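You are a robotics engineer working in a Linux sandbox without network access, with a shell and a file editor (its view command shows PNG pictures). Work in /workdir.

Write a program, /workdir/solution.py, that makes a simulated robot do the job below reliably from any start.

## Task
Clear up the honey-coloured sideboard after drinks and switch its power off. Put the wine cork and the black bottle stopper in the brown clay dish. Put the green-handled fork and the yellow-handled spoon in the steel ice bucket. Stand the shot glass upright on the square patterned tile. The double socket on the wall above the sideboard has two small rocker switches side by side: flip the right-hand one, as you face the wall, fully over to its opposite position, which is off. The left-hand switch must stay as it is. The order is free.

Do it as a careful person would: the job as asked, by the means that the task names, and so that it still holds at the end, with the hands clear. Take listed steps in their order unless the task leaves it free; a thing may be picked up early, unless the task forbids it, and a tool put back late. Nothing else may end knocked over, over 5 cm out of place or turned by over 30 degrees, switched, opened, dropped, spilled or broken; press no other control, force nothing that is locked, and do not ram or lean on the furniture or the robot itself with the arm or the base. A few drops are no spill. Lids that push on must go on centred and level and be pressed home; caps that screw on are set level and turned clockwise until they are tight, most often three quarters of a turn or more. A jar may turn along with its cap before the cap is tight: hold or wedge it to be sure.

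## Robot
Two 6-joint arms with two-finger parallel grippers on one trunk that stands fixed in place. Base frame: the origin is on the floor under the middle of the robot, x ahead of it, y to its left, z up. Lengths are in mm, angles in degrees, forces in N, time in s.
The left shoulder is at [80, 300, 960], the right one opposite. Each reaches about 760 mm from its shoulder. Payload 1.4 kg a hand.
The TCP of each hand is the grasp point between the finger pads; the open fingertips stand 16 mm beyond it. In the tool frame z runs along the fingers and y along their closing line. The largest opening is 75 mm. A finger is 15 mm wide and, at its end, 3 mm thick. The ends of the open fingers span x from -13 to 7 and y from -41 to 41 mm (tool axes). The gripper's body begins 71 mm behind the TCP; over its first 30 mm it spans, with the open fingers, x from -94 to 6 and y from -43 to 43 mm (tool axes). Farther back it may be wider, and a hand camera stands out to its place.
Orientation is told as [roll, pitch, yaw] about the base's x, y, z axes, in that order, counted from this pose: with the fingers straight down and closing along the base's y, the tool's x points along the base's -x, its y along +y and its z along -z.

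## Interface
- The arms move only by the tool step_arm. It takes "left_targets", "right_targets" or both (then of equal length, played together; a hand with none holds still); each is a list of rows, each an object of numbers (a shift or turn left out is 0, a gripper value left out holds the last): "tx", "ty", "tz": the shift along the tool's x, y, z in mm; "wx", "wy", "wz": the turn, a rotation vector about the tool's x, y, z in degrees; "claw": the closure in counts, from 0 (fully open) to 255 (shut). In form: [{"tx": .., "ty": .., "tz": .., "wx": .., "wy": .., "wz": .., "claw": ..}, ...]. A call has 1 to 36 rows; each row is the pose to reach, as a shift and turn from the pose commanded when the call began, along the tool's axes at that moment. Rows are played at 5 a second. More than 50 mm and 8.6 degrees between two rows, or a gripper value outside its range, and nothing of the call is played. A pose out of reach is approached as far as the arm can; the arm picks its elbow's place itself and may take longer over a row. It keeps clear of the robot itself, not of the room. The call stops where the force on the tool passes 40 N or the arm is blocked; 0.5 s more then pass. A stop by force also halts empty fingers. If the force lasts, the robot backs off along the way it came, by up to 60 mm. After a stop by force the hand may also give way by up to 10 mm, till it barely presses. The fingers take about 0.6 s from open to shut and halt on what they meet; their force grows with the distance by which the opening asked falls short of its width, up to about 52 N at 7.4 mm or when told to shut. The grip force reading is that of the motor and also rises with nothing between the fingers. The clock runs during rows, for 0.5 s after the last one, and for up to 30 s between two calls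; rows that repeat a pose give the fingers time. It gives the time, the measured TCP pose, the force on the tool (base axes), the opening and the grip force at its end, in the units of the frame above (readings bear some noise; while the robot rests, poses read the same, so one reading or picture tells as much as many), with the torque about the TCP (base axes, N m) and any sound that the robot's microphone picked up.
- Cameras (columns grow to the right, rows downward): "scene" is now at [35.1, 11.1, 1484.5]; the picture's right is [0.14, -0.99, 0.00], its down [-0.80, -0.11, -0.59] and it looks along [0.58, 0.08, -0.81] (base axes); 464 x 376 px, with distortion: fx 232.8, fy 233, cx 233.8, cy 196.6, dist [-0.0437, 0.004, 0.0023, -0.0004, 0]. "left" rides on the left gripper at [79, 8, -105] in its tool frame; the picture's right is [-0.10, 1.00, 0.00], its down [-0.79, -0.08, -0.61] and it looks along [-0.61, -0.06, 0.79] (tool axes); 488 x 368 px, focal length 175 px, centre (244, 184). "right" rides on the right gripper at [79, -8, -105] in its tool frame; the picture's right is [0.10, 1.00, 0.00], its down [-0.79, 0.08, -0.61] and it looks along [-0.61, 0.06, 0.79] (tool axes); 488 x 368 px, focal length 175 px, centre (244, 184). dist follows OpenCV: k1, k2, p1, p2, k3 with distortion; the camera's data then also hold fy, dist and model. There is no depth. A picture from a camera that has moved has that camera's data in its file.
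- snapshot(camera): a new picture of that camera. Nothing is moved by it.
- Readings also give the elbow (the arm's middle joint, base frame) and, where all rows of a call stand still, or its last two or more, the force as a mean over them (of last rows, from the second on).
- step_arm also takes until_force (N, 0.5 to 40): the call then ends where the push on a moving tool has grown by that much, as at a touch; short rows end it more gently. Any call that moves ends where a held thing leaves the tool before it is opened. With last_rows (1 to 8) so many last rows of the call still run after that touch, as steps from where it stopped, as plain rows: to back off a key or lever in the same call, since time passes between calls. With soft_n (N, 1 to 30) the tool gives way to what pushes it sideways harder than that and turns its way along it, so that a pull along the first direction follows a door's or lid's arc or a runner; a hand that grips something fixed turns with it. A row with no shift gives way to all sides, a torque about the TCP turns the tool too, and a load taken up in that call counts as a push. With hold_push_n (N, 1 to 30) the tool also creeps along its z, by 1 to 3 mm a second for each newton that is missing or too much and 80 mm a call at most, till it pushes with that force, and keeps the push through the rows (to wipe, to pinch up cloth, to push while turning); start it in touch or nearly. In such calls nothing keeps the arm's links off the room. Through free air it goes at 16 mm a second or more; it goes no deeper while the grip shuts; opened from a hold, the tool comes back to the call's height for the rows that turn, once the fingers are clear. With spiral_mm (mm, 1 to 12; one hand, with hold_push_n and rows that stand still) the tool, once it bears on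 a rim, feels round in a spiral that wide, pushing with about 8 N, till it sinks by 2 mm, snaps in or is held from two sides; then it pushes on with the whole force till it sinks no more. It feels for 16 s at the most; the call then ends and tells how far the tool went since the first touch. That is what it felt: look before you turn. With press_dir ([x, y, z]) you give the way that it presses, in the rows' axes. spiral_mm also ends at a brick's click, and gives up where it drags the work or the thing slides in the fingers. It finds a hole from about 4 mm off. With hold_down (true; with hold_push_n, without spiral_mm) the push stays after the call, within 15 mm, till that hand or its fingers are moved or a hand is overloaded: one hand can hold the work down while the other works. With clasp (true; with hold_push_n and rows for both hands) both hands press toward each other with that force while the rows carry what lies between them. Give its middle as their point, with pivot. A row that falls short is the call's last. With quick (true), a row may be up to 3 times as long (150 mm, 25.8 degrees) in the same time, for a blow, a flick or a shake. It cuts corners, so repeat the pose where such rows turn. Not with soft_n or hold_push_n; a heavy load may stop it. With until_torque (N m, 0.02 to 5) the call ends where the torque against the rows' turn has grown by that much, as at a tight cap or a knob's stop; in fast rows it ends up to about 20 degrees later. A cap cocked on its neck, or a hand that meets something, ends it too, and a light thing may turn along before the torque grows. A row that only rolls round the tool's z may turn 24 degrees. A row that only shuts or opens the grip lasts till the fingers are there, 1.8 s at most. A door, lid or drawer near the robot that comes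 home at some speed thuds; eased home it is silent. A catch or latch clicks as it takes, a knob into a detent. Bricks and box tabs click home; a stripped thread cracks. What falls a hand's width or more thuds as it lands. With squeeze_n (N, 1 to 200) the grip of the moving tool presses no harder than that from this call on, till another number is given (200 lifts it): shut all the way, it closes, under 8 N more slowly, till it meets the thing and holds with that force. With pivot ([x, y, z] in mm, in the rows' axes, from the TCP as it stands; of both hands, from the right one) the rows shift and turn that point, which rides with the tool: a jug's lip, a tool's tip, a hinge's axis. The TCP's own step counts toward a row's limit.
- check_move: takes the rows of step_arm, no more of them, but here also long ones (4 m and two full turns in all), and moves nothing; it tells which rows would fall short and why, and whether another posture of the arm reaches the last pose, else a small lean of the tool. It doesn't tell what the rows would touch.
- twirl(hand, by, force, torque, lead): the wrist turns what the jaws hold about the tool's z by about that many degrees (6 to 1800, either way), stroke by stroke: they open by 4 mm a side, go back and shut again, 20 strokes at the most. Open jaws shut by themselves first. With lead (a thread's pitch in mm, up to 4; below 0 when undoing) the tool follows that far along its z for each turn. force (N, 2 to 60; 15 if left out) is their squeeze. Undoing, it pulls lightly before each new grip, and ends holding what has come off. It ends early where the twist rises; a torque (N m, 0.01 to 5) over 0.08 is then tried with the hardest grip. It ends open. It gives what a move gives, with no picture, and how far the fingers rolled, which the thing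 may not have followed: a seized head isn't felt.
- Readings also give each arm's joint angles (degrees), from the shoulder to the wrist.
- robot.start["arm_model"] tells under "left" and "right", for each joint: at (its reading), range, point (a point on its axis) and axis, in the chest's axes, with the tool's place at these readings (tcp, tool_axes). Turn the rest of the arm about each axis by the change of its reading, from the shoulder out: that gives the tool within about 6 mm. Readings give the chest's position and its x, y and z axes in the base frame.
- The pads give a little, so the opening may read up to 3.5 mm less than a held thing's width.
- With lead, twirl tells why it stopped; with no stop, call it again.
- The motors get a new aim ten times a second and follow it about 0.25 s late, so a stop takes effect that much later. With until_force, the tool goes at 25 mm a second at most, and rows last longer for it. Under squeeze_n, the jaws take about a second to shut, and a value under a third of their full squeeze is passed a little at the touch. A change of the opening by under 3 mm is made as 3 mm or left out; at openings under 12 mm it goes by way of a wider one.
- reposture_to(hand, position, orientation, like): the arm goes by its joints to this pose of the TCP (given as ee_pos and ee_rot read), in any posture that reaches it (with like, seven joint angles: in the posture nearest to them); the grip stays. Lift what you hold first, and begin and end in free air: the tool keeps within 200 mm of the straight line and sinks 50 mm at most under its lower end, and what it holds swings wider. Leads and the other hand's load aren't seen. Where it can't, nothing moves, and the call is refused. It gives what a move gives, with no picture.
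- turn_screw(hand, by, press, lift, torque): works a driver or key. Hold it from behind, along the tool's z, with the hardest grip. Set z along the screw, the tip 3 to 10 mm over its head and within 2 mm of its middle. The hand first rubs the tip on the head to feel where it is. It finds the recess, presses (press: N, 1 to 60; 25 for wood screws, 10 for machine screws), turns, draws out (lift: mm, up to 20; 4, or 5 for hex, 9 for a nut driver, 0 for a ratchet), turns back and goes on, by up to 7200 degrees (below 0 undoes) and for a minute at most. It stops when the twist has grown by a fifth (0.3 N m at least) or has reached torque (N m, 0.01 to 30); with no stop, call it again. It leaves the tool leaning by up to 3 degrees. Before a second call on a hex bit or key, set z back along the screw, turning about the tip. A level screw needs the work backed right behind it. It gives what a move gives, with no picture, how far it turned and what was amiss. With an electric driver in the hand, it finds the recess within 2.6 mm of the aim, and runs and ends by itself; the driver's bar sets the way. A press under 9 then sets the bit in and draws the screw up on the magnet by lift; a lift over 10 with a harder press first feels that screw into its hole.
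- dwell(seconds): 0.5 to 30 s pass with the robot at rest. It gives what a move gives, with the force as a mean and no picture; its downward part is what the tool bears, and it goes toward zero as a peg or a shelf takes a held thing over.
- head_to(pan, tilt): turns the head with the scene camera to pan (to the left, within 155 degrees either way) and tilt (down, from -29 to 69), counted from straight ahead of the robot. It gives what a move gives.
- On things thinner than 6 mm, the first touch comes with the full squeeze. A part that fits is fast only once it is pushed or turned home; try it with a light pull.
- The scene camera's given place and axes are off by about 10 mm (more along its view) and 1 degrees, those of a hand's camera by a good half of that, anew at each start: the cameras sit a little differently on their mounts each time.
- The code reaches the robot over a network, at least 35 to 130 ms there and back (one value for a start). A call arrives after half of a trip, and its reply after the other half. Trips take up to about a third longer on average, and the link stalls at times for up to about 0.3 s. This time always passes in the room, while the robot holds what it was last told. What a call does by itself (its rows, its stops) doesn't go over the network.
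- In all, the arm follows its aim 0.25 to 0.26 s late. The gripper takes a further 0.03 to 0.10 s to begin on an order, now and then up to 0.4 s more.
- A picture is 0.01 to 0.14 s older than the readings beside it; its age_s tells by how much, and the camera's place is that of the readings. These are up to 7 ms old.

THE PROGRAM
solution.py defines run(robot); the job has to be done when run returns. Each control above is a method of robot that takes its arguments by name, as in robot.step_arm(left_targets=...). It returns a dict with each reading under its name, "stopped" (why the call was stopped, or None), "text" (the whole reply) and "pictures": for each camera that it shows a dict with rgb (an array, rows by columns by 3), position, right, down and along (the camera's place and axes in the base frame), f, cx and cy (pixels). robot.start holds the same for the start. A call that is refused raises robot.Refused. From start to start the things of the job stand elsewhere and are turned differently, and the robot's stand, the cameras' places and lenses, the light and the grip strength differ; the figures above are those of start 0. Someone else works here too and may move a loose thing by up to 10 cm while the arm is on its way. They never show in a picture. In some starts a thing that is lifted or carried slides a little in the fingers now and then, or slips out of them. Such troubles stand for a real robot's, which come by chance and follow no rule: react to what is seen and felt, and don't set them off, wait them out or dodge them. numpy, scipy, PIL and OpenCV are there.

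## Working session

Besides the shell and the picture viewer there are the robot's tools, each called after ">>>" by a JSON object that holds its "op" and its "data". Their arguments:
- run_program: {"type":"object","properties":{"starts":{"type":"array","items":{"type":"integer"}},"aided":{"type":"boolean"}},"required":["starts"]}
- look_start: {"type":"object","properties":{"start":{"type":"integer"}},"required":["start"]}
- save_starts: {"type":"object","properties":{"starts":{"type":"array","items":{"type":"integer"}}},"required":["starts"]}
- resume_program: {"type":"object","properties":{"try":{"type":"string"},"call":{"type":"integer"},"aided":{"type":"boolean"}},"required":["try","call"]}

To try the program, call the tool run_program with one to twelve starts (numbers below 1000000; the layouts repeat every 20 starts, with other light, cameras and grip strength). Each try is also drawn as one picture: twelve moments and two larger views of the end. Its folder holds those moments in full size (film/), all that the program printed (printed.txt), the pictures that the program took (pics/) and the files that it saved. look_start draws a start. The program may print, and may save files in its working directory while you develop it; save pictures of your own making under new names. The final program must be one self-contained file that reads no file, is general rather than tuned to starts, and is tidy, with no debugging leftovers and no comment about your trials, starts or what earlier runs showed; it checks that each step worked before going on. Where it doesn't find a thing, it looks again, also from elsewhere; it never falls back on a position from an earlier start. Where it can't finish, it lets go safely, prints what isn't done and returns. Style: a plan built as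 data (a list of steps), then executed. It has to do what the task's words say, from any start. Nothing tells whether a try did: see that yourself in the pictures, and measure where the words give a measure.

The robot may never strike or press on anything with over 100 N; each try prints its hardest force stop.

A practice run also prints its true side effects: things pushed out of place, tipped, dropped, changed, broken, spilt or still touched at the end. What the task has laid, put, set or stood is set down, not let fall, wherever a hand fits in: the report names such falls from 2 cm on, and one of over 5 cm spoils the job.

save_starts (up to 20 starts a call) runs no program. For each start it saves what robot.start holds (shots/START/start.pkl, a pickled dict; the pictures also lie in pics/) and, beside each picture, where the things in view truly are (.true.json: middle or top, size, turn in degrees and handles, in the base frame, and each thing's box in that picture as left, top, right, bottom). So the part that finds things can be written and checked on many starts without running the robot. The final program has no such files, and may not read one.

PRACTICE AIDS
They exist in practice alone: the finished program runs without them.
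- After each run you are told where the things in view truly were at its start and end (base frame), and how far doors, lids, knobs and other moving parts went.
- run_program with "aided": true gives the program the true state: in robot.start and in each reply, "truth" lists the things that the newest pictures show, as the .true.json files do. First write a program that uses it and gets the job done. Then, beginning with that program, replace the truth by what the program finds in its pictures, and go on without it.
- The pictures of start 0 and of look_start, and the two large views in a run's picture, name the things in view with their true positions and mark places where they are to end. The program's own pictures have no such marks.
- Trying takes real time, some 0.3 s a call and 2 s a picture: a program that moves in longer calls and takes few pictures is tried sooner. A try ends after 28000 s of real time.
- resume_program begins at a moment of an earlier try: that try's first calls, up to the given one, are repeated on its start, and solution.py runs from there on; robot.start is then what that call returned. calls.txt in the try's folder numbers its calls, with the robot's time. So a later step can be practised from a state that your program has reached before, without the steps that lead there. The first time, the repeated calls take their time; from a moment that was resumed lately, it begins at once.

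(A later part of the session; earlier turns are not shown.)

```bash
cd /workdir; cat src/60_job.py src/70_steps.py
```

```text
# ---------------------------------------------------------------- looking, taking and setting down

# Hand poses from which an arm is calibrated: swing, reach, height, tilt, wrist yaw and roll.
CALIBRATION_POSES = [(10, 340, 200, 5, 0, 0), (-10, 400, 190, 20, 0, 90), (10, 420, 220, 35, -20, 55),
                     (0, 450, 200, 45, 0, 0), (-10, 420, 220, 35, 20, -55), (10, 400, 190, 20, 0, -90),
                     (-12, 350, 180, 0, 18, -30), (12, 440, 190, 25, -18, 30)]
SQUEEZE = 35.0


def is_near(tool, other, distance, angle):
    step = inverse(tool) @ other
    return np.linalg.norm(step[:3, 3]) < distance and np.linalg.norm(turn_vector(step[:3, :3])) < angle


class Job:
    """The robot with all that it knows of the sideboard."""

    def __init__(self, robot):
        self.robot = robot
        self.arms = [Arm(robot, side) for side in ('left', 'right')]
        self.head_correction, self.head_balance = np.eye(4), ColourBalance()
        self.mat, self.socket, self.things, self.clutter = None, None, {}, []
        self.in_bucket, self.relaid, self.searched, self.mirages = {}, set(), [], []
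        self.raised_half, self.signs_of_flip = 0, 0
        self.working, self.load = None, None           # the arm that is out, and the thing in its tool's frame

    @property
    def ready_arms(self):
        return [arm for arm in self.arms if arm.calibrated]

    # ---- looking

    def picture(self, camera):
        return View(self.robot.snapshot(camera=camera)['pictures'][camera])

    def mat_points(self):
        if self.mat is None:
            return box(np.arange(350, 750, 10), np.arange(-300, 700, 10), [TOP])
        return self.mat.point(*combinations(np.arange(20, MAT_DEPTH - 10, 8), np.arange(20, MAT_LENGTH / 2, 8)))

    def head_view(self):
        view, arm = self.picture('scene'), self.working
        view.pose = view.stated @ self.head_correction
        if arm:
            hide_hand(view, arm.tool, arm.opening, self.load)
            hide_arm(view, arm.linkage.bones(arm.joints), arm.tool)
        self.head_balance.apply(view, self.mat_points())
        return view

    def turn_head(self, point):
        way = point - self.robot.start['pictures']['scene']['position']
        self.robot.head_to(pan=float(bearing(way)), tilt=float(tilt_of(unit(way)) - 90))

    def hand_view(self, arm):
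        """A picture from the arm's camera; the mat's edges in it improve the arm's calibration."""
        view, linkage = self.picture(arm.side), arm.linkage
        view.joints = arm.joints
        linkage.place_view(view)
        hide_hand(view, arm.tool, arm.opening, self.load)
        arm.balance.apply(view, self.mat_points())
        if arm.calibrated:
            linkage.sightings += [(view.joints, *sighting) for sighting in self.mat.sight_edges(view, 1.5)]
            linkage.learn(self.mat)
            linkage.place_view(view)
        return view

    def look(self, view, sought=(), followed=()):
        """Brings what is known of the things up to date with the view; gives those that it shows."""
        view.hidden |= silhouette(view, self.clutter, 2)
        close = view.eye[2] < TOP + 550
        sight = Sight(view, self.mat, () if close else self.mirages)
        stowed = {kind for kind, piece in self.in_bucket.items() if piece.exact}
        seen = sight.measure(self.things, set(sought) - stowed, followed)
        for kind, thing in seen.items():
            known = self.things.get(kind)
            if close or not known or not known.exact or thing.distance(known) > 14:
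                self.things[kind] = replace(thing, exact=close)
            self.in_bucket.pop(kind, None)
        if BUCKET in seen:
            self.note_cutlery(sight.cutlery_in(seen[BUCKET]), close)
        return seen

    def note_cutlery(self, pieces, close):
        """Keeps track of what stands in the bucket; a piece that a close look misses is sought elsewhere again."""
        for kind in (FORK, SPOON):
            elsewhere = kind in self.things or (self.load and self.load.kind is kind)
            if kind in pieces and not elsewhere and (close or kind not in self.in_bucket):
                self.in_bucket[kind] = replace(pieces[kind], exact=close)
            elif kind in self.in_bucket and close:
                self.in_bucket[kind] = replace(self.in_bucket[kind], exact=False)

    def survey(self):
        """With the hands out of the way, looks for everything anew."""
        self.park()
        view = self.head_view()
        sight = Sight(copy.deepcopy(view), self.mat)
        self.clutter = sight.find_clutter(self.things | sight.measure(self.things, FLOORS))
        self.look(view, KINDS)

    def look_down_on(self, point, sought):
        """Looks for the kinds with a hand's camera from above the point; gives the things seen."""
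        arms = [self.working] if self.load else self.ready_arms
        plans = [(*plan_lookout(arm, point, self.space(), arm.opening, self.load), arm) for arm in arms]
        cost, tool, arm = min(plans, key=lambda plan: plan[0] - (plan[2] is self.working))
        if not np.isfinite(cost):
            return {}
        self.travel(arm, tool)
        return self.look(self.hand_view(arm), sought)

    def search(self, kind, holder):
        """Looks from above for a thing that the head camera misses: in its holder first, then all over the mat."""
        height = 0 if BUCKET in self.things else BUCKET.places.max()
        points = [rim_of(self.things[holder])] if holder in self.things else []
        if self.searched.count(kind) < 2:
            points += list(self.mat.point(*combinations([110, 260], np.arange(60, 700, 190)), height))
        for point in points:
            if kind in self.things or kind in self.in_bucket:
                return
            self.look_down_on(point, [kind])
        self.searched.append(kind)

    def find_sideboard(self):
        """Tucks the arms away and finds the mat, turning the head if need be."""
        for arm in self.arms:
            arm.move([TUCKED, arm.parked], opening=FULL_OPEN)
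        for pan, tilt in ((5, 50), (25, 45), (-15, 45), (45, 50), (-35, 50)):
            self.robot.head_to(pan=pan, tilt=tilt)
            view = self.head_view()
            self.mat = find_mat(view)
            if self.mat:
                self.turn_head(self.mat.point(MAT_DEPTH, 250))
                self.head_correction = head_correction([view, self.head_view()], self.mat)
                self.socket = find_socket(self.head_view(), self.mat)
                return
        raise Setback('the sideboard is not in sight')

    def search_socket(self):
        for along in (0, -300, 300, 600):
            if self.socket is None:
                self.turn_head(self.mat.point(MAT_DEPTH, along, 250))
                self.socket = find_socket(self.head_view(), self.mat)
                self.turn_head(self.mat.point(MAT_DEPTH, 250))
        if self.socket is None:
            raise Setback('the socket is not in sight')

    def look_at_socket(self, arm):
        """Measures the socket anew and tells which half of the right-hand rocker stands out."""
        view = self.hand_view(arm)
        socket = find_pin_holes(view, self.mat, self.socket)
        if socket is None:
            raise Setback('the socket is not where it seemed to be')
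        self.socket = socket
        return raised_half(view, self.mat, socket)

    def calibrate(self, arm):
        linkage, views = arm.linkage, []
        middle = bearing(self.mat.point(120, 170) - linkage.shoulder)
        for swing, reach, height, tilt, yaw, roll in CALIBRATION_POSES:
            spot = linkage.shoulder * [1, 1, 0] + reach * heading(middle + swing) + (TOP + height) * UP
            tool = pose(spot, tool_axes(middle + swing, tilt, yaw) @ about(2, roll))
            if arm.reaches(tool):
                self.travel(arm, tool, FULL_OPEN)
                views.append(self.hand_view(arm))
        tips = find_fingertips(views, views[0].project(carry(linkage.tool(views[0].joints), linkage.SIGHTED_TIPS)))
        linkage.tips = None if tips is None else views[0].rays(tips)
        for tolerance in (9, 2):
            linkage.sightings = []
            for view in views:
                linkage.place_view(view)
                linkage.sightings += [(view.joints, *sighting) for sighting in self.mat.sight_edges(view, tolerance)]
            linkage.learn(self.mat)
        arm.calibrated = len(linkage.sightings) >= 16
        if not arm.calibrated:
            raise Setback(f'the {arm.side} hand camera does not find the edges of the mat')

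    # ---- moving

    def space(self, without=None):
        wall = MAT_DEPTH + 60 if self.socket is None else self.mat.local(self.socket)[0]
        things = [thing for kind, thing in (self.in_bucket | self.things).items() if kind is not without]
        return Space(self.mat, wall, things, self.clutter)

    def travel(self, arm, tool, opening=None):
        if self.working is not arm:
            self.park()
        self.working = arm
        widest = max(opening or 0, arm.opening)
        route = plan_route(arm, arm.linkage.joints(tool), self.space(), widest, self.load)
        arm.move(route, STEADY if self.load else BRISK, opening)
        self.check_hold()

    def park(self):
        arm = self.working
        if arm:
            arm.move(plan_route(arm, arm.parked, self.space(), arm.opening))
            self.working = None
            arm.retake_aim()

    def withdraw(self):
        """Draws the hand straight back and up, as far as it can reach."""
        arm = self.working
        for away in (lambda tool: backed(tool, 30), lambda tool: shifted(tool, 35 * UP)):
            if arm.reaches(away(arm.tool)):
                arm.glide(away(arm.tool), STEADY)

    # ---- taking and setting down

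    def thing(self, kind):
        if kind not in self.things:
            raise Setback(f'the {kind.name} is not in sight')
        return self.things[kind]

    def lose(self, kind):
        if kind not in FLOORS:
            self.mirages.append(self.things.pop(kind))
        return Setback(f'the {kind.name} is not where it was')

    def best_transfer(self, kind, place, arms):
        thing, transfers = self.thing(kind), []
        for arm in arms:
            transfers.append(plan_transfer(arm, kind, plan_grasps(arm, thing, self.space()), place, self.space(kind)))
        return min(filter(None, transfers), key=lambda transfer: transfer.cost, default=None)

    def approach(self, arm, kind, place):
        """Brings the open hand behind the thing, following it if it has been moved; gives the transfer that suits."""
        for attempt in range(5):
            transfer = self.best_transfer(kind, place(), [arm])
            if not transfer:
                raise Setback(f'no way to take the {kind.name}')
            if attempt and is_near(arm.tool, backed(transfer.grasp, HOVER), 20, 16):
                return transfer
            self.travel(arm, backed(transfer.grasp, HOVER), open_width(kind))
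            if kind not in self.look(self.hand_view(arm), [kind]):
                raise self.lose(kind)
        raise Setback(f'the {kind.name} does not stay put')

    def take(self, arm, kind, place):
        """Takes the thing with a grasp that suits the place it is meant for."""
        transfer = self.approach(arm, kind, place)
        before = self.things[kind]
        arm.settle(backed(transfer.grasp, HOVER), 4)
        arm.settle(backed(transfer.grasp, 30))
        if kind not in self.look(self.hand_view(arm), followed=[kind]) or self.things[kind].distance(before) > 10:
            raise Setback(f'the {kind.name} has moved')
        arm.settle(self.things[kind].pose @ inverse(transfer.in_hand))
        arm.grip(0, SQUEEZE)
        in_hand = inverse(arm.tool) @ self.things.pop(kind).pose
        if not kind.grip_width / 2 < arm.opening < kind.grip_width + 6:
            raise Setback(f'the fingers missed the {kind.name}')
        self.load = Thing(kind, shifted(transfer.in_hand, (in_hand - transfer.in_hand)[:3, 3] * [1, 0, 1]))
        arm.glide(shifted(arm.tool, 35 * UP))
        self.check_hold()

    def check_hold(self):
        if self.load and self.working.opening < self.load.kind.grip_width / 3:
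            kind, self.load = self.load.kind, None
            raise Setback(f'the {kind.name} slipped out')

    def inspect(self, holder):
        """Measures the holder from close above."""
        if holder not in self.look_down_on(rim_of(self.thing(holder)), [holder]):
            if holder not in self.look(self.head_view(), [holder]):
                raise self.lose(holder)

    def stays_put(self, holder):
        """Whether the holder under the full hand is still about where it was; a blocked view raises no doubt."""
        before = self.thing(holder)
        if holder is not BUCKET and holder in self.look(self.hand_view(self.working), followed=[holder]):
            return True
        view = self.head_view()
        blocked = Sight(view, self.mat).share(before) < 0.6
        seen = self.look(view, [holder])
        return seen[holder].distance(before) < 14 if holder in seen else blocked and holder is BUCKET

    def carry_over(self, place, holder):
        """Brings the load above its place, following the holder if it has been moved; gives the transfer."""
        arm, kind = self.working, self.load.kind
        for trusted in (holder is None, True):
            held = Grasps(arm.tool[None], self.load.pose[None], np.zeros(1))
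            transfer = plan_transfer(arm, kind, held, place(), self.space())
            if not transfer:
                raise Setback(f'no way to set the {kind.name} down')
            self.travel(arm, transfer.over)
            if trusted:
                return transfer
            before = self.things[holder].position
            if not self.stays_put(holder):
                self.inspect(holder)
                continue
            over, down = shifted(np.array([transfer.over, transfer.down]), self.things[holder].position - before)
            if arm.reaches(over) and arm.reaches(down):
                return replace(transfer, over=over, down=down)

    def set_down(self, place, holder=None):
        """Carries the load to the place, lowers it there and lets go. What stops it high up is avoided next time."""
        arm, kind = self.working, self.load.kind
        for _ in range(3):
            transfer = self.carry_over(place, holder)
            arm.settle(transfer.over, 3)
            height = arm.lower(shifted(transfer.down, -2 * UP))
            self.check_hold()
            if height < 35:
                break
            lowest = min(carry(arm.tool @ self.load.pose, kind.corners), key=lambda corner: corner[2])
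            self.clutter.append(np.linspace(lowest, lowest - height * UP, 10))
            arm.glide(transfer.over)
        else:
            raise Setback(f'something is in the way of the {kind.name}')
        arm.grip(release_width(kind))
        self.load = None
        if holder is not BUCKET:
            self.things[kind] = Thing(kind, transfer.down @ transfer.in_hand)
        arm.glide(backed(arm.tool, 55))
        if holder is BUCKET:
            self.inspect(BUCKET)
        elif kind not in self.look_down_on(self.things[kind].position, [kind]):
            del self.things[kind]

    def recover(self):
        """After a setback: sets down what is still held and draws the hand back."""
        arm = self.working
        if arm and self.load and arm.opening > self.load.kind.grip_width / 3:
            self.set_down(lambda: place_on_mat(self.mat, self.space(), arm.tool[:3, 3]))
        elif arm:
            self.load = None
            if arm.opening < 50:
                arm.grip(max(arm.opening + 18, 30))
            self.withdraw()


# ---------------------------------------------------------------- the plan

class FindSideboard:
    """Step: find the mat, on which all measuring rests."""

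    def __str__(self):
        return 'find the sideboard'

    def is_done(self, job):
        return job.mat is not None

    def carry_out(self, job):
        job.find_sideboard()


@dataclass(frozen=True)
class Calibrate:
    """Step: learn how far an arm and its camera truly are from their readings."""
    arm: int

    def __str__(self):
        return f'calibrate the {("left", "right")[self.arm]} arm'

    def is_done(self, job):
        return job.arms[self.arm].calibrated

    def carry_out(self, job):
        job.calibrate(job.arms[self.arm])


@dataclass(frozen=True)
class Put:
    """Step: bring a thing into the dish or the bucket, or onto the tile."""
    kind: Kind
    holder: Kind

    EASY = 9.0           # a transfer that costs more is first made easier by laying the thing elsewhere

    def __str__(self):
        return f'put the {self.kind.name} {"on" if self.holder is TILE else "in"} the {self.holder.name}'

    def is_done(self, job):
        thing, holder = job.things.get(self.kind), job.things.get(self.holder)
        if self.holder is BUCKET:
            return self.kind in job.in_bucket
        if not thing or not holder:
            return False
        off = apart(thing.position, holder.position)
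        return off < 22 and thing.axis[2] > 0.95 if self.holder is TILE else off < 52

    def carry_out(self, job):
        def goal():
            return place_in(job.thing(self.holder))

        def stopover():
            holder = job.thing(self.holder).position
            homeward = min(((arm.linkage.shoulder - holder) * [1, 1, 0] for arm in job.ready_arms), key=np.linalg.norm)
            return place_on_mat(job.mat, job.space(self.kind), holder + 210 * unit(homeward), bearing(homeward))

        job.search(self.holder, self.holder)
        job.search(self.kind, self.holder)
        if self.holder is BUCKET and not job.thing(BUCKET).exact:
            job.inspect(BUCKET)
        if self.is_done(job):
            return
        direct = job.best_transfer(self.kind, goal(), job.ready_arms)
        if (not direct or direct.cost > self.EASY) and (not direct or self.kind not in job.relaid):
            detour = job.best_transfer(self.kind, stopover(), job.ready_arms)
            if detour and (not direct or detour.cost < direct.cost):
                job.relaid.add(self.kind)
                job.take(detour.arm, self.kind, stopover)
                job.set_down(stopover)
                return
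        if not direct:
            raise Setback(f'no way to take the {self.kind.name}')
        job.take(direct.arm, self.kind, goal)
        job.set_down(goal, self.holder)


class SwitchOff:
    """Step: press the raised half of the right-hand rocker. A click and a changed look are signs that it flipped."""

    HEIGHTS = (6.5, 9, 4.5)            # where to press, counted from the rocker's pivot
    MOST_FORCE = 34.0

    def __str__(self):
        return 'flip the right-hand switch'

    def is_done(self, job):
        return job.signs_of_flip >= 2

    def carry_out(self, job):
        job.search_socket()
        inward = job.mat.inward

        def plan(arm, height):
            return plan_press(arm, job.socket + job.mat.frame[:3, :3] @ RIGHT_ROCKER + height * UP, inward, job.space())

        def look_from(distance, height):
            cost, tool = plan(arm, height)
            if not np.isfinite(cost):
                raise Setback('the switch is out of reach')
            aimed_at = job.socket
            job.travel(arm, shifted(tool, -distance * inward), 0)
            return job.look_at_socket(arm), shifted(tool, job.socket - aimed_at)

        arm = min(job.ready_arms, key=lambda arm: plan(arm, 0)[0])
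        halves = [look_from(distance, 0)[0] for distance in (HOVER + 20, HOVER - 10, 35)]
        if not job.signs_of_flip:
            job.raised_half = np.median(halves)
        for height in self.HEIGHTS:
            tool = look_from(30, height * job.raised_half)[1]
            job.signs_of_flip += self.press(arm, tool, inward)
            arm.glide(shifted(tool, -35 * inward))
            job.signs_of_flip += job.look_at_socket(arm) != job.raised_half
            if self.is_done(job):
                return
        raise Setback('the switch does not flip')

    def press(self, arm, tool, inward):
        arm.settle(shifted(tool, -14 * inward), 1.5)
        gap = next((gap for gap in (2, 4, 6, 9) if arm.reaches(shifted(tool, -gap * inward))), 12)
        arm.glide(shifted(tool, -(gap + 1) * inward), GENTLE / 3)
        way = np.subtract(*arm.linkage.joints(shifted(tool, -np.c_[[gap, gap + 3]] * inward)))
        way /= max(1, np.abs(way).max() / 1.2)
        for _ in range(22):
            if arm.clicked or -arm.force @ inward > self.MOST_FORCE or arm.aim[2] + way[2] < 0:
                break
            if not succeeds(arm.play, [arm.aim + way * part for part in (0.5, 1, 1, 1)]):
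                break
        return arm.clicked


PLAN = [FindSideboard(), Calibrate(0), Calibrate(1), Put(FORK, BUCKET), Put(SPOON, BUCKET), Put(STOPPER, DISH),
        Put(CORK, DISH), Put(GLASS, TILE), SwitchOff()]
ROUNDS, TRIES = 3, 3


def succeeds(action, *arguments):
    try:
        action(*arguments)
    except Setback as setback:
        print(f'Setback: {setback}')
        return False
    return True


def attempt(job, step):
    """Tries the step, then leaves the hands empty and clear and takes a fresh look at everything."""
    went_well = succeeds(step.carry_out, job)
    for _ in range(TRIES):
        if job.mat is None or ((went_well or succeeds(job.recover)) and succeeds(job.survey)):
            return
        went_well = False


def can_start(job, step):
    if isinstance(step, FindSideboard):
        return True
    return job.mat is not None if isinstance(step, Calibrate) else bool(job.ready_arms)


def run(robot):
    job = Job(robot)
    for step in PLAN * ROUNDS:
        for _ in range(TRIES):
            if can_start(job, step) and not step.is_done(job):
                attempt(job, step)
    for step in PLAN:
        if not step.is_done(job):
            print(f'Not done: {step}')
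```

```bash
cd /workdir; cat src/40_arm.py src/50_plan.py
```

```text
# ---------------------------------------------------------------- moving an arm

BRISK, STEADY, GENTLE = 32.0, 22.0, 10.0           # mm from row to row
TUCKED = np.array([0, -25, 100, 75, 0, 0.0])


class Arm:
    """Moves one arm along joint paths, makes up for its friction and knows where it is."""

    BACKLASH = 0.14
    FRICTION = np.array([0.33, 0.75, 0.38, 0.3, 0.3, 0.28])     # degrees by which each joint trails its aim
    MOST_LEAD = FRICTION + 1.1                                   # keeps a blocked arm from pressing hard

    def __init__(self, robot, side):
        self.robot, self.side = robot, side
        self.linkage = Linkage(robot.start, side)
        self.parked = TUCKED + [65 if side == 'left' else -65, 0, 0, 0, 0, 0]
        self.aim, self.calibrated, self.balance = None, False, ColourBalance()
        self.read(robot.start)
        self.aim_known = True

    def read(self, reply):
        axes = Rotation.from_euler('xyz', reply[f'{self.side}_ee_rot'], degrees=True).as_matrix() @ FINGERS_DOWN
        self.joints = self.linkage.nominal_joints(pose(reply[f'{self.side}_ee_pos'], axes))
        if self.aim is None or reply.get('stopped'):
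            self.aim, self.aim_known = self.joints.copy(), False
        self.joints[0] -= np.clip(self.aim[0] - self.joints[0], -self.BACKLASH, self.BACKLASH)
        self.opening = reply[f'{self.side}_opening']
        self.force = np.array(reply.get(f'{self.side}_mean force', reply[f'{self.side}_force']))
        self.clicked = 'click' in str(reply.get('heard', ''))
        self.reply = reply

    @property
    def tool(self):
        return self.linkage.tool(self.joints)

    def reaches(self, tool):
        return self.linkage.slack(self.linkage.joints(tool)) > 1.5

    def play(self, aims, opening=None, **options):
        """Sends one call whose rows are the tool poses for these joint aims."""
        steps = inverse(self.linkage.nominal_tool(self.aim)) @ self.linkage.nominal_tool(np.array(aims))
        claw = {} if opening is None else {'claw': int(np.clip(255 * (1 - opening / FULL_OPEN), 0, 255))}
        rows = [dict(zip(('tx', 'ty', 'tz', 'wx', 'wy', 'wz'), map(float, row)), **claw)
                for row in np.c_[steps[:, :3, 3], turn_vector(steps[:, :3, :3])]]
        try:
            reply = self.robot.step_arm(**{f'{self.side}_targets': rows}, **options)
        except self.robot.Refused as refusal:
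            raise Setback(f'a move was refused: {refusal}') from refusal
        self.aim = aims[-1]
        self.read(reply)
        if reply['stopped']:
            raise Setback(f'the {self.side} arm stopped: {reply["stopped"]}')

    def paced(self, waypoints, pace):
        """The path from here through the waypoints, cut into rows that start and end softly."""
        corners = np.vstack([self.joints, waypoints])
        path = np.concatenate([np.linspace(a, b, 20) for a, b in zip(corners, corners[1:])])
        tools = self.linkage.nominal_tool(path)
        steps = inverse(tools[:-1]) @ tools[1:]
        rows = np.max([np.linalg.norm(steps[:, :3, 3], axis=1) / pace,
                       np.linalg.norm(turn_vector(steps[:, :3, :3]), axis=1) / min(pace / 4, 6.5),
                       np.abs(np.diff(path, axis=0)).max(1) / min(pace / 4, 6.5)], axis=0)
        progress = np.r_[0, np.cumsum(rows + 1e-9)]
        count = int(progress[-1] + 2)
        speeds = np.minimum(1, np.minimum(np.arange(count) + 1, count - np.arange(count)) / 2)
        times = np.r_[0, np.cumsum(speeds)] * progress[-1] / speeds.sum()
        return np.column_stack([np.interp(times, progress, column) for column in path.T])

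    def move(self, waypoints, pace=BRISK, opening=None):
        """Follows the waypoints; each joint's aim leads by what its friction holds it back."""
        if np.isnan(waypoints).any():
            raise Setback(f'the {self.side} arm cannot reach')
        path = self.paced(waypoints, pace)
        lead = np.clip(self.aim - self.joints, -self.MOST_LEAD, self.MOST_LEAD)
        excess = self.aim - self.joints - lead
        aims = list(np.linspace(self.aim, self.aim - excess, int(np.abs(excess).max() / 1.5) + 1)[1:])
        for before, here in zip(path, path[1:]):
            swung = np.clip(lead + 12 * (here - before), -self.FRICTION, self.FRICTION)
            lead = np.where((here - before) * (swung - lead) > 0, swung, lead)
            aims.append(here + lead)
        for part in np.array_split([*aims, aims[-1]], len(aims) // 24 + 1):
            self.play(part, opening)

    def glide(self, tool, pace=GENTLE):
        """Moves the tool along a straight line."""
        step = inverse(self.tool) @ tool
        parts = np.linspace(0, 1, 6)[1:, None]
        tools = self.tool @ pose(parts * step[:3, 3], turn(parts * turn_vector(step[:3, :3])))
        self.move(self.linkage.joints(tools), pace)

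    def settle(self, tool, tolerance=1.2):
        """Glides to the pose and corrects what is left."""
        for _ in range(4):
            self.glide(tool)
            miss = inverse(tool) @ self.tool
            if np.linalg.norm(miss[:3, 3]) < tolerance and np.linalg.norm(turn_vector(miss[:3, :3])) < 1.5:
                return

    def lower(self, tool):
        """Goes down to the pose in short steps, unless something bears the load sooner; gives the height left."""
        stalls = 0
        for _ in range(30):
            height = (self.tool - tool)[2, 3]
            if height < 1.5 or stalls == 2:
                break
            step = min(np.clip(height - 30, 5, 20), height)
            self.glide(shifted(tool, (height - step) * UP))
            stalls = stalls + 1 if (self.tool - tool)[2, 3] > height - step / 3 else 0
        self.play(np.linspace(self.aim, self.joints, 4)[1:])
        return height

    def grip(self, opening, squeeze=200):
        self.play([self.aim] * 3, opening, squeeze_n=squeeze)

    def retake_aim(self):
        """After a stop the commanded pose is only roughly known; this sets it anew. For free air only."""
        if self.aim_known:
            return
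        tool = self.linkage.nominal_tool(self.aim)
        angles = Rotation.from_matrix(tool[:3, :3] @ FINGERS_DOWN).as_euler('xyz', degrees=True)
        try:
            reply = self.robot.reposture_to(hand=self.side, position=tool[:3, 3].tolist(), orientation=angles.tolist(),
                                            like=list(self.reply[f'{self.side}_joint angles']))
        except self.robot.Refused:
            return
        self.aim_known = True
        self.read(reply)

    def balls(self, joints, opening, load=None):
        """Hand, load and links as balls (..., n, 4) at these joint values."""
        tools, hand = self.linkage.tool(joints), hand_balls(opening)
        if load:
            hand = np.r_[hand, load_balls(np.eye(4), load.kind, load.pose)]
        bones = self.linkage.bones(joints)
        parts = np.linspace(0, 1, 5)[:, None]
        links = bones[..., 1:2, :] * parts + bones[..., 2:, :] * (1 - parts)
        return np.concatenate([placed_balls(tools, hand), np.insert(links, 3, 62, axis=-1)], -2)


# ---------------------------------------------------------------- planning grasps, placings and routes

HOVER = 70.0                             # how far the hand waits behind a grasp, for a close look
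MOST_GRASPS = 80
PAD_MIDDLE = -2.0                        # along the tool's x


@dataclass(frozen=True)
class Grasps:
    """Tool poses that take a thing, with the thing's pose in the tool's frame and what speaks against each."""
    tools: np.ndarray
    in_hand: np.ndarray
    costs: np.ndarray

    def __getitem__(self, which):
        return Grasps(self.tools[which], self.in_hand[which], self.costs[which])


@dataclass(frozen=True)
class Place:
    """Spots for a thing with what speaks against each, the height of their rim, and how it is to lie there."""
    spots: np.ndarray
    costs: np.ndarray
    rim: float
    manner: object


@dataclass(frozen=True)
class Transfer:
    """The tool's poses at the grasp, above the place and at the place."""
    arm: Arm
    grasp: np.ndarray
    in_hand: np.ndarray
    over: np.ndarray
    down: np.ndarray
    cost: float


def tilt_of(vectors):
    return np.degrees(np.arccos(np.clip(vectors[..., 2], -1, 1)))


def within(values, limit, scale):
    return np.where(np.abs(values) <= limit, (values / scale) ** 2, np.inf)


def shortfall(values, enough, scale):
    return (np.maximum(enough - values, 0) / scale) ** 2


def as_usual(kind, axes):
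    """Manner: just as the thing usually rests."""
    roll = tilt_of(-axes[..., 0]) % 180 if kind.flat else 0
    return within(tilt_of(axes[..., 2]) - kind.tilts[0], 5, 3) + within(wrap(2 * roll) / 2, 5, 3)


def any_way(kind, axes):
    """Manner: at best as the thing can rest, but it may also topple a little."""
    return within(np.abs(tilt_of(axes[..., 2])[..., None] - kind.tilts[:1 + (kind is STOPPER)]).min(-1), 50, 10)


def head_down(kind, axes):
    """Manner: on its head end, leaning a little."""
    return within(tilt_of(-axes[..., 2]) - 20, 15, 8)


def tool_axes(headings, tilts, slants):
    """Fingers that close across the heading, tilted toward it and slanted sideways."""
    return about(2, headings) @ about(0, slants) @ about(1, -tilts) @ FINGERS_DOWN


def backed(tools, distance):
    return tools @ pose([0, 0, -distance])


def open_width(kind):
    return min(kind.grip_width + (20 if kind.flat else 32), FULL_OPEN)


def release_width(kind):
    return 12 + (kind.grip_width if kind.flat else 2 * kind.half_widths.max())


def lift_for_fingertips(tools, opening, floor):
    """How far the tools have to rise for the fingertips to stay above the floor."""
    corners = [(x, y * (opening / 2 + 3), 16) for x in (-4, 6) for y in (-1, 1)]
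    return np.maximum(floor - carry(tools, corners)[..., 2].min(-1), 0)


def reach_cost(arm, stations):
    """Joint values for series of tool poses (n, stations), and what speaks against each series."""
    joints = arm.linkage.joints(stations)
    slack = np.minimum(arm.linkage.slack(joints), np.nan_to_num(joints[..., 2]) - 10).min(-1)
    twist = (np.nan_to_num(joints[..., 4:]) ** 2 / [60 ** 2, 130 ** 2]).sum(-1).max(-1)
    return joints, np.where(slack > 3, shortfall(slack, 25, 10) + twist, np.inf)


def hand_gap(arm, joints, opening, space):
    """The least gap round the arm at any of the stations; only the fingers may come down to the sideboard."""
    gaps = np.full(len(joints), np.inf)
    for station in np.swapaxes(joints, 0, 1):
        free = gaps >= 0
        if free.any():
            balls = arm.balls(station[free], opening)
            to_room = space.gap_to_room(balls[:, balls[0, :, 3] > 6]) + 6
            gaps[free] = np.min([gaps[free], space.gap_to_things(balls), to_room], axis=0)
    return gaps


def gap_cost(gaps):
    return np.where(gaps >= 0, shortfall(gaps, 12, 4) + shortfall(gaps, 3, 1), np.inf)


def slide_cost(tools, load, space):
    """What speaks against the tool poses in case the load slides in the fingers or falls out of them."""
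    if not load:
        return 0
    gaps = space.gap_to_things(load_balls(tools, load.kind, load.pose, (0.3, 0.65, 1)), 18.0)
    return shortfall(gaps, 18, 2) + 4 * ramp(space.mat.border_distance((tools @ load.pose)[..., :3, 3]), 60, 0)


def plan_grasps(arm, thing, space):
    """The best grasp for each way in which the thing can lie in the hand."""
    kind, tilts = thing.kind, np.arange(-45, 56, 7.5)
    if thing.standing:
        headings, slants = np.arange(0, 360, 15), [0]
    else:
        headings, slants = bearing(thing.axis) + np.array([0, 180]), np.arange(-2, 3) * (6 if kind.flat else 12)
    headings, tilts, slants, places = combinations(headings, tilts, slants, kind.grip_places)
    axes = tool_axes(headings, tilts, slants)
    tools = pose(thing.position + places[:, None] * thing.axis - axes @ [PAD_MIDDLE, 0, kind.grip_depth], axes)
    floor = carry(thing.pose, kind.corners)[:, 2].min() + (0 if kind.flat else 2)
    tools = shifted(tools, lift_for_fingertips(tools, open_width(kind), floor)[:, None] * UP)
    stations = np.stack([tools, *[backed(tools, d) for d in (15, 35, HOVER)], shifted(tools, 35 * UP)], 1)
    joints, costs = reach_cost(arm, stations)
    costs += ((tilts - 5) / 30) ** 2 + (slants / (5 if kind.flat else 12)) ** 2 + 2 * (places != kind.grip_places[0])
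    detours = np.abs(np.nan_to_num(joints[:, 3] - arm.joints)).max(1)
    costs += detours / 200 - 3 * ramp(detours, 14, 4)
    fit = np.isfinite(costs)
    if fit.any():
        costs[fit] += gap_cost(hand_gap(arm, joints[fit], open_width(kind), space))
    order = np.argsort(costs)[:np.isfinite(costs).sum()]
    grasps = Grasps(tools, inverse(tools) @ thing.pose, costs)[order]
    ways = np.c_[np.rint(grasps.in_hand[:, :3, 2] * 20) + 0, places[order]]
    return grasps[np.sort(np.unique(ways, axis=0, return_index=True)[1])[:MOST_GRASPS]]


def plan_transfer(arm, kind, grasps, place, space):
    """The cheapest way to bring the thing to the place with one of the grasps, or None."""
    headings, tilts, slants = combinations(np.arange(0, 360, 15), np.arange(-37.5, 85, 7.5), np.arange(-45, 46, 15))
    held = tool_axes(headings, tilts, slants) @ grasps.in_hand[:, None, :3, :3]
    costs = grasps.costs[:, None] + place.manner(kind, held) + (slants / 20) ** 2
    grasp, attitude = np.repeat(np.nonzero(np.isfinite(costs)), len(place.spots), axis=1)
    spot = np.arange(len(grasp)) % len(place.spots)
    downs = kind.resting(place.spots[spot], held[grasp, attitude]) @ inverse(grasps.in_hand)[grasp]
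    drops = lift_for_fingertips(downs, release_width(kind), place.spots[spot, 2])
    downs = shifted(downs, drops[:, None] * UP)
    costs = costs[grasp, attitude] + place.costs[spot] + within(drops, 12, 4) + reach_cost(arm, downs[:, None])[1]
    order, best = np.argsort(costs)[:np.isfinite(costs).sum()], None
    for some in np.array_split(order, len(order) // 250 + 1):
        if not len(some) or (best and costs[some[0]] > best.cost - 1.5):
            break
        rise = (place.rim + 22 - place.spots[spot[some], 2:]) * UP
        stations = np.stack([*[shifted(downs[some], part * rise) for part in (0, 0.25, 0.6, 1)],
                             backed(downs[some], 20), backed(downs[some], 55)], 1)
        joints, reach = reach_cost(arm, stations)
        fit = np.isfinite(reach)
        if not fit.any():
            continue
        some, stations = some[fit], stations[fit]
        load = load_balls(stations[:, :4], kind, grasps.in_hand[grasp[some], None], (0, 0.4))
        load[..., 2] = np.maximum(load[..., 2], place.spots[spot[some], 2, None, None] + 14)
        gaps = np.minimum(hand_gap(arm, joints[fit], release_width(kind), space), space.gap_to_things(load).min(-1))
        totals = costs[some] + reach[fit] / 2 + gap_cost(gaps)
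        i = totals.argmin()
        if totals[i] < (best.cost if best else np.inf):
            chosen = grasps[grasp[some[i]]]
            best = Transfer(arm, chosen.tools, chosen.in_hand, stations[i, 3], stations[i, 0], totals[i])
    return best


def plan_press(arm, spot, inward, space):
    """The cost and the tool pose with which the leading edge of the shut fingers meets a spot on the wall.

    A spot that seems a little too far is dear but allowed, as it may prove nearer from close by.
    """
    headings, tilts, lacks = combinations(np.arange(-40, 41, 5), [70, 76, 102, 108, 114], np.arange(0, 29, 4))
    axes = tool_axes(headings + bearing(inward), tilts, 0 * tilts)
    edges = np.c_[np.where(tilts > 90, 5.5, -3.5), 0 * tilts, np.full_like(tilts, 16)]
    tools = pose(spot - (axes @ edges[..., None])[..., 0], axes)
    stations = np.stack([shifted(tools, depth * inward) for depth in (-HOVER, -30, 2 - lacks[:, None])], 1)
    joints, costs = reach_cost(arm, stations)
    costs += (headings / 20) ** 2 + ((tilts - 90) / 25) ** 2 + 5 * lacks
    fit = np.isfinite(costs)
    if fit.any():
        costs[fit] += gap_cost(space.gap_to_things(arm.balls(joints[fit], 0)).min(-1))
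    return costs.min(), tools[costs.argmin()]


def plan_lookout(arm, point, space, opening, load=None):
    """The cost and the tool pose from which the hand's camera looks steeply down on the point, past the fingers."""
    tilts, rolls, distances, asides = combinations(np.arange(0, 56, 10), np.arange(-135, 136, 45), [180, 220, 260, 320],
                                                   [-0.35, 0.35])
    axes = tool_axes(bearing(point - arm.linkage.shoulder), tilts, 0) @ about(2, rolls)
    sights = unit(np.c_[np.full_like(asides, -0.3), asides, np.ones_like(asides)])
    tools = pose(point - (axes @ (arm.linkage.mount()[:3, 3] + distances[:, None] * sights)[..., None])[..., 0], axes)
    joints, costs = reach_cost(arm, tools[:, None])
    costs += within(tilt_of(-(axes @ sights[..., None])[..., 0]), 58, 25) + (distances / 220) ** 2
    costs += bool(load) * (rolls / 30) ** 2
    fit = np.isfinite(costs)
    if fit.any():
        balls = arm.balls(joints[fit, 0], opening, load)
        costs[fit] += gap_cost(np.minimum(space.gap_to_things(balls, 27.0), space.gap_to_room(balls)) - 15)
        costs[fit] += slide_cost(tools[fit], load, space)
    return costs.min(), tools[costs.argmin()]


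def plan_route(arm, goal, space, opening, load=None):
    """Waypoints to the goal's joint values: the arm folds up on the way only as far as it has to."""
    if np.isnan(goal).any():
        raise Setback(f'the {arm.side} arm cannot reach')
    folding = np.array([0, 1, 1, 1, 0, 0])
    first, second = (part[:, None] for part in combinations(*[[0, 0.08, 0.18, 0.35, 0.6, 1]] * 2))
    corners = np.broadcast_arrays(arm.joints, arm.joints + first * folding * (TUCKED - arm.joints),
                                  goal + second * folding * (TUCKED - goal), goal)
    paths = np.concatenate([np.linspace(a, b, count, axis=1)
                            for a, b, count in zip(corners, corners[1:], (7, 24, 7))], 1)
    balls = arm.balls(paths, opening, load)
    gaps = np.minimum(space.gap_to_things(balls, 35.0), space.gap_to_room(balls))
    tools = arm.linkage.tool(paths)
    lengths = np.linalg.norm(np.diff(balls[..., :3], axis=1), axis=-1).max(-1)
    strain = 1 + shortfall(gaps, 22 if load else 35, 6) + bool(load) * (tools[..., 2, 3] - TOP) / 100
    strain += slide_cost(tools, load, space)
    free = gaps.min(1) >= np.minimum(gaps[:, [0, -1]].min(1) - 2, 6)
    costs = np.where(free, (lengths * strain[:, 1:]).sum(1), np.inf)
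    if not np.isfinite(costs.min()):
        raise Setback(f'the {arm.side} arm finds no free way')
    return np.array([corner[costs.argmin()] for corner in corners[1:]])


def rim_of(holder):
    return holder.position + holder.kind.places.max() * UP


def place_in(holder):
    """The place that the dish, the bucket or the tile offers."""
    floor = holder.position + FLOORS[holder.kind] * UP
    rim = rim_of(holder)[2]
    ring = heading(np.arange(0, 360, 45.0))
    if holder.kind is TILE:
        return Place(np.r_[[floor], floor + 10 * ring], np.r_[0, np.full(8, 3)], rim + 10, as_usual)
    if holder.kind is BUCKET:
        spots = np.r_[floor + 10 * ring[::2], floor + 22 * ring]
        return Place(np.r_[spots, spots + 12 * UP], np.repeat([0, 2], len(spots)), rim + 15, head_down)
    return Place(np.r_[[floor], floor + 25 * ring], np.r_[8, 1.5 * ring[:, 0] ** 2], rim, any_way)


def place_on_mat(mat, space, wanted, pointing=None):
    """Free spots on the mat near the wanted one; cutlery is to point roughly the given way."""
    spots = mat.point(*combinations(np.arange(70, 240, 30), np.arange(70, MAT_LENGTH, 30)))
    costs = (np.linalg.norm(spots - wanted, axis=1) / 90) ** 2 + shortfall(space.points.query(spots)[0], 80, 20)
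    best = np.argsort(costs)[:20]

    def manner(kind, axes):
        if pointing is None or not kind.flat:
            return as_usual(kind, axes)
        return as_usual(kind, axes) + within(wrap(bearing(axes[..., 2]) - pointing), 95, 35)

    return Place(spots[best], costs[best], TOP + 15, manner)
```

```bash
cd /workdir; ls runs | tail -12; cat runs/019_start193/printed.txt | head -30; head -c 3000 runs/019_start193/debug.txt; cat dev/sh.py dev/seetest.py dev/hooks.py | head -170
```

```text
018_start163
018_start164
018_start166
018_start168
018_start170
018_start178
019_start180
019_start184
019_start187
019_start191
019_start193
019_start195
43 Setback: the left hand camera does not find the edges of the mat
195 Setback: the fork has moved
234 Setback: dropped
999 end t 999.5 cpu 155
12 survey
  12 #3 scene dish 0,1 | cket 4,1 | tile 2,1 | pper -1,1 | fork 1,1 | poon 1,1 | cork 1,1 | lass 2,1  in:
Setback: the left hand camera does not find the edges of the mat
47 survey
  52 #12 scene dish 0,1 | cket 4,1 | tile 1,1 | pper -1,1 | fork 1,1 | poon 1,1 | cork 1,2 | lass 2,1  in:
Setback: the left hand camera does not find the edges of the mat
87 survey
  92 #21 scene dish 0,1 | cket 4,1 | tile 2,1 | pper -1,1 | fork 1,1 | poon 1,1 | cork 1,1 | lass 2,1  in:
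Setback: the left hand camera does not find the edges of the mat
128 survey
  133 #30 scene dish 0,1 | cket 5,1 | tile 2,1 | pper -1,1 | fork 1,1 | poon 1,1 | cork 1,1 | lass 2,1  in:
166 cal right 40 tips True [ 3.3 -1.2  1.1  3.9 -0.9  0.4  2.5 -1.3  9.9] res [0.6 1.4 2.9]
166 survey
  174 #39 scene dish 0,1 | cket 4,1 | tile 2,1 | pper -1,1 | fork 1,1 | poon 1,1 | cork 1,1 | lass 2,1  in:
174 lookout [540.2  89.4 881. ]
  184 #40 right cket 3,1  in:
184 take fork right [350.7 -49.9 767.5]
  191 #41 right pper -1,1 | fork 0,1  in:
  195 #42 right pper -2,1 MISSING fork in:
Setback: the fork has moved
  197 grip 52 -> 52.4 0.1 at [364.8  -1.  808.8] tilt 0.0
200 survey
  207 #43 scene dish 0,1 | cket 4,1 | tile 2,1 | pper -1,1 | fork 1,1 | poon 1,1 | cork 1,1 | lass 2,1  in:
207 take fork right [ 372.9 -120.9  767.5]
  218 #44 right pper -1,-0 | fork 0,1 | poon 0,0 | cork 1,1  in:
  223 #45 right fork 0,-0 | cork 1,0  in:
  227 grip 0 -> 13.2 32.6 at [386.1 -72.8 779. ] tilt 0.0
228 set_down fork ice bucket
  DROP fork [408.8 -48.9 887.2]
  233 grip 27 -> 27.2 0.0 at [429.1 -13.7 920.9] tilt 28.0
  235 grip 0 -> 0.0 5.4 at [428.7 -12.6 921.1] tilt 28.0
Setback: dropped
  236 grip 30 -> 30.0 0.1 at [428.9 -13.  921.1] tilt 28.0
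239 survey
  246 #46 scene dish 0,1 | cket 5,1 | tile 2,1 | pper -1,1 | fork 0,2 | poon 1,1 | cork 1,1 | lass 2,1  in:
246 take fork right [414.  -40.3 767.5]
  264 #47 right pper -2,-1 | fork 1,4  in:
  269 #48 right pper -3,-1 | fork 0,3  in:
  273 grip 0 -> 13.0 29.8 at [435.7   3.3 780.8] tilt 30.0
274 set_down fork mat
  lower left 1.4 [ 0.7 -0.4  2.1] open 13.0
  288 grip 26 -> 26.0 0.0 at [391.    6.  780.9] tilt 30.0
290 lookout [356.6 -27.3 767.5]
  294 #49 right fork 0,-0 | poon 1,0  in:
294 survey
  301 #50 scene dish 0,1 | cket 5,1 | tile 2,1 | pper -1,1 | fork 1,2 | poon 1,1 | cork 1,2 | lass 2,1  in:
301 take spoon right [414.7 102.9 767.5]
  312 #51 right fork -1,2 | poon 0,1  in:
  318 #52 right fork -1,1 | poon -0,-0  in:
  325 grip 0 -> 13.2 29.6 at [413.5  46.4 780.7] tilt 22.0
327 set_down spoon mat
  DROP spoon [371.1  95.  800.3]
  331 grip 27 -> 27.1 0.1 at [401.7  48.7 815.2] tilt 21.0
  333 grip 0 -> 0.0 8.2 at [402.6  49.  815.7] tilt 21.0
Setback: dropped
  334 grip 30 -> 30.0 0.0 at [402.3  49.3 815.8] tilt 21.0
337 survey
  345 #53 scene dish 0,1 | cket 5,1 | tile 2,1 | pper -1,1 | fork 1,2 | poon 2,1 | cork 1,2 | lass 2,1  in:
345 take spoon right [372.   94.4 767.5]
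  356 #54 right pper 0,3 | fork 1,1 | poon 1,2  in:
  36# sh.py cols run:idx,idx ... -> view/m.png, with truth (cyan) and the believed load (magenta)
from seetest import *
ims=[]
for a in sys.argv[2:]:
    r,ii=a.split(':');E=list(entries([r.replace('s','_start')]))
    for i in map(int,ii.split(',')):
        e=E[i];v,mat=mkview(e);L=[Thing(BY[e['load'][0]],e['tool']@e['load'][1])] if e['load'] else []
        im=draw(v,L+[Thing(BY[k],p) for k,p in e.get('seen',{}).items()])
        if e['side']=='scene':
            c=v.project(mat.point(170,300)).astype(int);im=draw(v,L+[Thing(BY[k],p) for k,p in e.get('seen',{}).items()],z=2)[max(c[1]-85,0)*2:(c[1]+65)*2,max(c[0]-120,0)*2:(c[0]+120)*2]
        ims.append(label(im[:330],e['id']))
montage(ims,int(sys.argv[1]),'/workdir/view/m.png')
from data import *
import time,json
G=load('69');globals().update({k:v for k,v in G.items() if not k.startswith('__')})
BY={k.name:k for k in KINDS}
def matpts(mat): return mat.point(*combinations(np.arange(20,MAT_DEPTH-10,8),np.arange(20,MAT_LENGTH/2,8)))
def mkview(e,bal={}):
    v=View(e['pic']);v.pose=e['pose'];mat=Mat(e['mat'][:2,3],bearing(e['mat'][:3,0]))
    if e['tool'] is not None:
        hide_hand(v,e['tool'],e['opening'],Thing(BY[e['load'][0]],e['load'][1]) if e['load'] else None)
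        if e['side']=='scene': hide_arm(v,e['bones'],e['tool'])
    if 'gain' in e: v.rgb=(v.rgb*e['gain']).astype(np.float32)
    else: bal.setdefault((e['id'].split(':')[0],e['side']),ColourBalance()).apply(v,matpts(mat))
    return v,mat
def world(e):
    "truth frame -> program frame"
    m=e['truth'].get('green table protector')
    return np.eye(4) if m is None or e.get('mat') is None else e['mat']@inverse(pose([m['centre'][0]-174,m['centre'][1]-595,763]))
def truth(k,e):
    t=true_thing(G,k,e);return t and Thing(k,world(e)@t.pose)
def err(t,tr):
    k=t.kind;d=t.position+k.grip_places[0]*t.axis-tr.position-k.grip_places[0]*tr.axis
    per=90 if k.square else 180 if k is CORK else 360
    a=0 if (t.standing and not k.square) else (bearing(t.pose[:3,0] if k.square else t.axis)-bearing(tr.pose[:3,0] if k.square else tr.axis)+per/2)%per-per/2
    return d,a
def draw(v,things,col=(255,0,255),z=1):
    im=cv2.resize(v.rgb,None,fx=z,fy=z,interpolation=cv2.INTER_CUBIC);im[cv2.resize(v.hidden.astype(np.uint8),None,fx=z,fy=z,interpolation=0)>0]*=.75
    for t in things:
        for _,_,S in LOOKS[t.kind][1]:
            for p in v.project(outline(v,[carry(t.pose,s) for s in S])[0]): cv2.circle(im,tuple(np.rint((p+.5)*z-.5).clip(-9,5000).astype(int).tolist()),0,col,-1)
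    return im
def inbucket(k,e): return k in(FORK,SPOON) and e['truth'][TN[k.name]]['foot_top_z'][1]>830
def picfile(p):
    j=json.load(open(p+'.json'));j['rgb']=cv2.imread(p+'.png')[...,::-1].copy();return j
WIDE=box(np.arange(350,750,10),np.arange(-300,700,10),[TOP])
def tmat(th):
    m=th.get('green table protector',{'centre':[476,729]})['centre'];return Mat([m[0]-174,m[1]-595],0)
def shot_views():
    from layouts import layout
    for s in sorted(map(int,os.listdir('/workdir/shots'))):
        st,th=layout(s);T=tmat(th);v=View(st['pictures']['scene'])
        for side in('left','right'):
            L=Linkage(st,side);tool=pose(st[side+'_ee_pos'],Rotation.from_euler('xyz',st[side+'_ee_rot'],degrees=True).as_matrix()@FINGERS_DOWN)
            hide_hand(v,tool,75,None);hide_arm(v,L.skeleton(L.nominal_joints(tool))[0],tool)
        v.hidden=ndimage.binary_dilation(v.hidden,iterations=4)
        ColourBalance().apply(v,matpts(T));v.pose=v.stated@head_correction([v],T)
        yield v,T,dict(truth=th,id=f'shot{s}',mat=T.frame,side='scene',shown=set(th),load=None,phase='shot')

# ======== DEV ONLY: logging
import pickle,time as _time,traceback
np.set_printoptions(precision=1,suppress=True,linewidth=200)
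_SAID=set();_F=open('debug.txt','w');_print=print
def print(*a):
    _print(*a,file=_F,flush=True)
    if str(a[0]).startswith(('Setback','Not done','end t','Trace')) and a[0] not in _SAID: _SAID.add(a[0]);_print(int(_S['t']),*[x if x.startswith('Trace') else x[:70] for x in map(str,a)])
    if str(a[0]).startswith('Setback'):
        _S['n']=_S.get('n',0)+1
        if _S['n']>7: raise RuntimeError('too many setbacks')
MOVES=[];LOG=[];_S={'t':0,'job':None,'truth':None}
if 'TRUTH' not in globals(): TRUTH={};SHOWN=set()
def _note(r):
    _S['t']=r.get('t',_S['t'])
    if r.get('pictures') and r.get('truth'):
        SHOWN.clear()
        for t in r['truth']: TRUTH[t['name']]=t;SHOWN.add(t['name'])
class _Robot:
    def __init__(s,r): s.r=r;s.start=r.start;s.Refused=r.Refused;_note(r.start)
    def __getattr__(s,n):
        def call(**k):
            r=getattr(s.r,n)(**k);_note(r)
            if r.get('stopped'): print('  STOP',r['stopped'])
            for key in r:
                if 'sound' in key or 'hear' in key: print('  SOUND',key,r[key])
            if n=='snapshot': _S['pic']=r['pictures'][k['camera']]
            return r
        return call
def _wrap(cls,name,after):
    f=getattr(cls,name)
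    def g(self,*a,**k):
        r=f(self,*a,**k);after(self,r,*a,**k);return r
    setattr(cls,name,g)
def _logview(job,view,arm=None):
    LOG.append(dict(t=_S['t'],side=arm.side if arm else 'scene',pic=_S['pic'],pose=view.pose.copy(),truth=dict(TRUTH),shown=set(SHOWN),mat=job.mat.frame if job.mat else None,hidden=np.packbits(view.hidden),gain=view.rgb.mean((0,1))/_S['pic']['rgb'].mean((0,1)),clutter=[c[::7] for c in job.clutter],
      tool=job.working.tool if job.working else None,bones=job.working.linkage.bones(job.working.joints) if job.working else None,opening=job.working.opening if job.working else None,
      load=(job.load.kind.name,job.load.pose) if job.load else None,things={k.name:t.pose for k,t in job.things.items()},socket=job.socket,calibrated=bool(arm and arm.calibrated),phase=_S.get('phase')))
_wrap(Job,'hand_view',_logview);_wrap(Job,'head_view',_logview)
_wrap(Job,'calibrate',lambda j,r,a:print(f"{_S['t']:.0f} cal",a.side,len(a.linkage.sightings),'tips',a.linkage.tips is not None,a.linkage.errors[[3,4,5,6,7,8,12,13,14]],'res',np.percentile(a.linkage.learn(j.mat),[50,90,100])))
def _settled(a,r,tool,tol=1.2):
    m=inverse(tool)@a.tool
    if np.linalg.norm(m[:3,3])>tol+.5: print('  settle miss',(a.tool-tool)[:3,3],turn_vector(m[:3,:3]))
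_wrap(Arm,'settle',_settled)
_wrap(Arm,'lower',lambda a,r,t:print(f'  lower left {r:.1f}',(a.tool-t)[:3,3],'open',a.opening))
_wrap(Arm,'grip',lambda a,r,o,s=0:print(f"  {_S['t']:.0f} grip {o:.0f} ->",a.opening,a.reply[a.side+'_finger_force'],'at',a.tool[:3,3],'tilt',tilt_of(-a.tool[:3,2]).round()))
def _pre(cls,name,say):
    f=getattr(cls,name)
    def g(self,*a,**k):
        _S['phase']=say(self,*a,**k);print(f"{_S['t']:.0f}",_S['phase']);return f(self,*a,**k)
    setattr(cls,name,g)
_pre(Job,'take',lambda j,arm,k,p:f'take {k.name} {arm.side} {j.things[k].position}')
_pre(Job,'set_down',lambda j,p,h=None:f'set_down {j.load.kind.name} {h.name if h else "mat"}')
_pre(SwitchOff,'carry_out',lambda s,j:'switch')
_play=Arm.play
def _p(a,aims,opening=None,**k):
    e=dict(side=a.side,t=_S['t'],j0=a.joints.copy(),aim0=a.aim.copy(),aims=np.array(aims),phase=_S.get('phase'),goal=_S.get('goal'),known=a.aim_known)
    try: _play(a,aims,opening,**k)
    finally:
        e.update(j1=a.joints.copy(),force=a.force,opening=a.opening,tool=a.tool);MOVES.append(e)
        if _S.get('phase')=='switch' and len(aims)==4: print('   press',a.tool[:3,3],a.force,a.clicked)
Arm.play=_p
_move=Arm.move
def _m(a,w,*r,**k):
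    _S['goal']=np.array(w)[-1]
    try: _move(a,w,*r,**k)
    finally: _S['goal']=None
Arm.move=_m
_pre(SwitchOff,'press',lambda s,a,t,i:'switch')
_wrap(Arm,'retake_aim',lambda a,r:None if a.aim_known else print('  AIM UNKNOWN'))
_TN={'wine cork':'wine cork','bottle stopper':'bottle stopper','fork':'tapas fork','spoon':'coffee spoon','shot glass':'shot glass','clay dish':'clay cazuela','ice bucket':'ice bucket','tile':'tile coaster'}
def _looked(job,seen,view,sought=(),followed=()):
    LOG[-1].update(seen={k.name:t.pose for k,t in seen.items()},sought=[k.name for k in sought],followed=[k.name for k in followed]);o=[]
    m=TRUTH.get('green table protector')
    for k,t in seen.items():
        tr=TRUTH.get(_TN[k.name])
        if tr and m:
            d=job.mat.local(t.position)[:2]-(np.array(tr['centre'][:2])-m['centre'][:2]+[174,595]);o.append(f'{k.name[-4:]} {d[0]:.0f},{d[1]:.0f}')
        else: o.append(f'{k.name[-4:]} {t.position[0]:.0f},{t.position[1]:.0f}')
    print(f"  {_S['t']:.0f} #{len(LOG)-1}",LOG[-1]['side'],' | '.join(o),'MISSING' if set([*sought,*followed])-set(seen)-set(job.in_bucket) else '',*[k.name for k in [*sought,*followed] if k not in seen and k not in job.in_bucket],'in:',*[k.name for k in job.in_bucket])
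_wrap(Job,'look',_looked)
_wrap(Job,'look_at_socket',lambda j,r,a:print(f"  {_S['t']:.0f} #{len(LOG)-1} socket",j.mat.local(j.socket),r,TRUTH.get('fourth socket switch',{}).get('now')))
_pre(Job,'look_down_on',lambda j,p,s:f'lookout {p}')
_pre(Job,'survey',lambda j:'survey')
_run=run
def run(robot):
    try: _run(_Robot(robot))
    except Exception: print('Traceback',traceback.format_exc()[-900:])
    finally:
        print('end t',_S['t'],'cpu',round(_time.process_time()));pickle.dump(LOG,open('log.pkl','wb'));pickle.dump(MOVES,open('moves.pkl','wb'))
```

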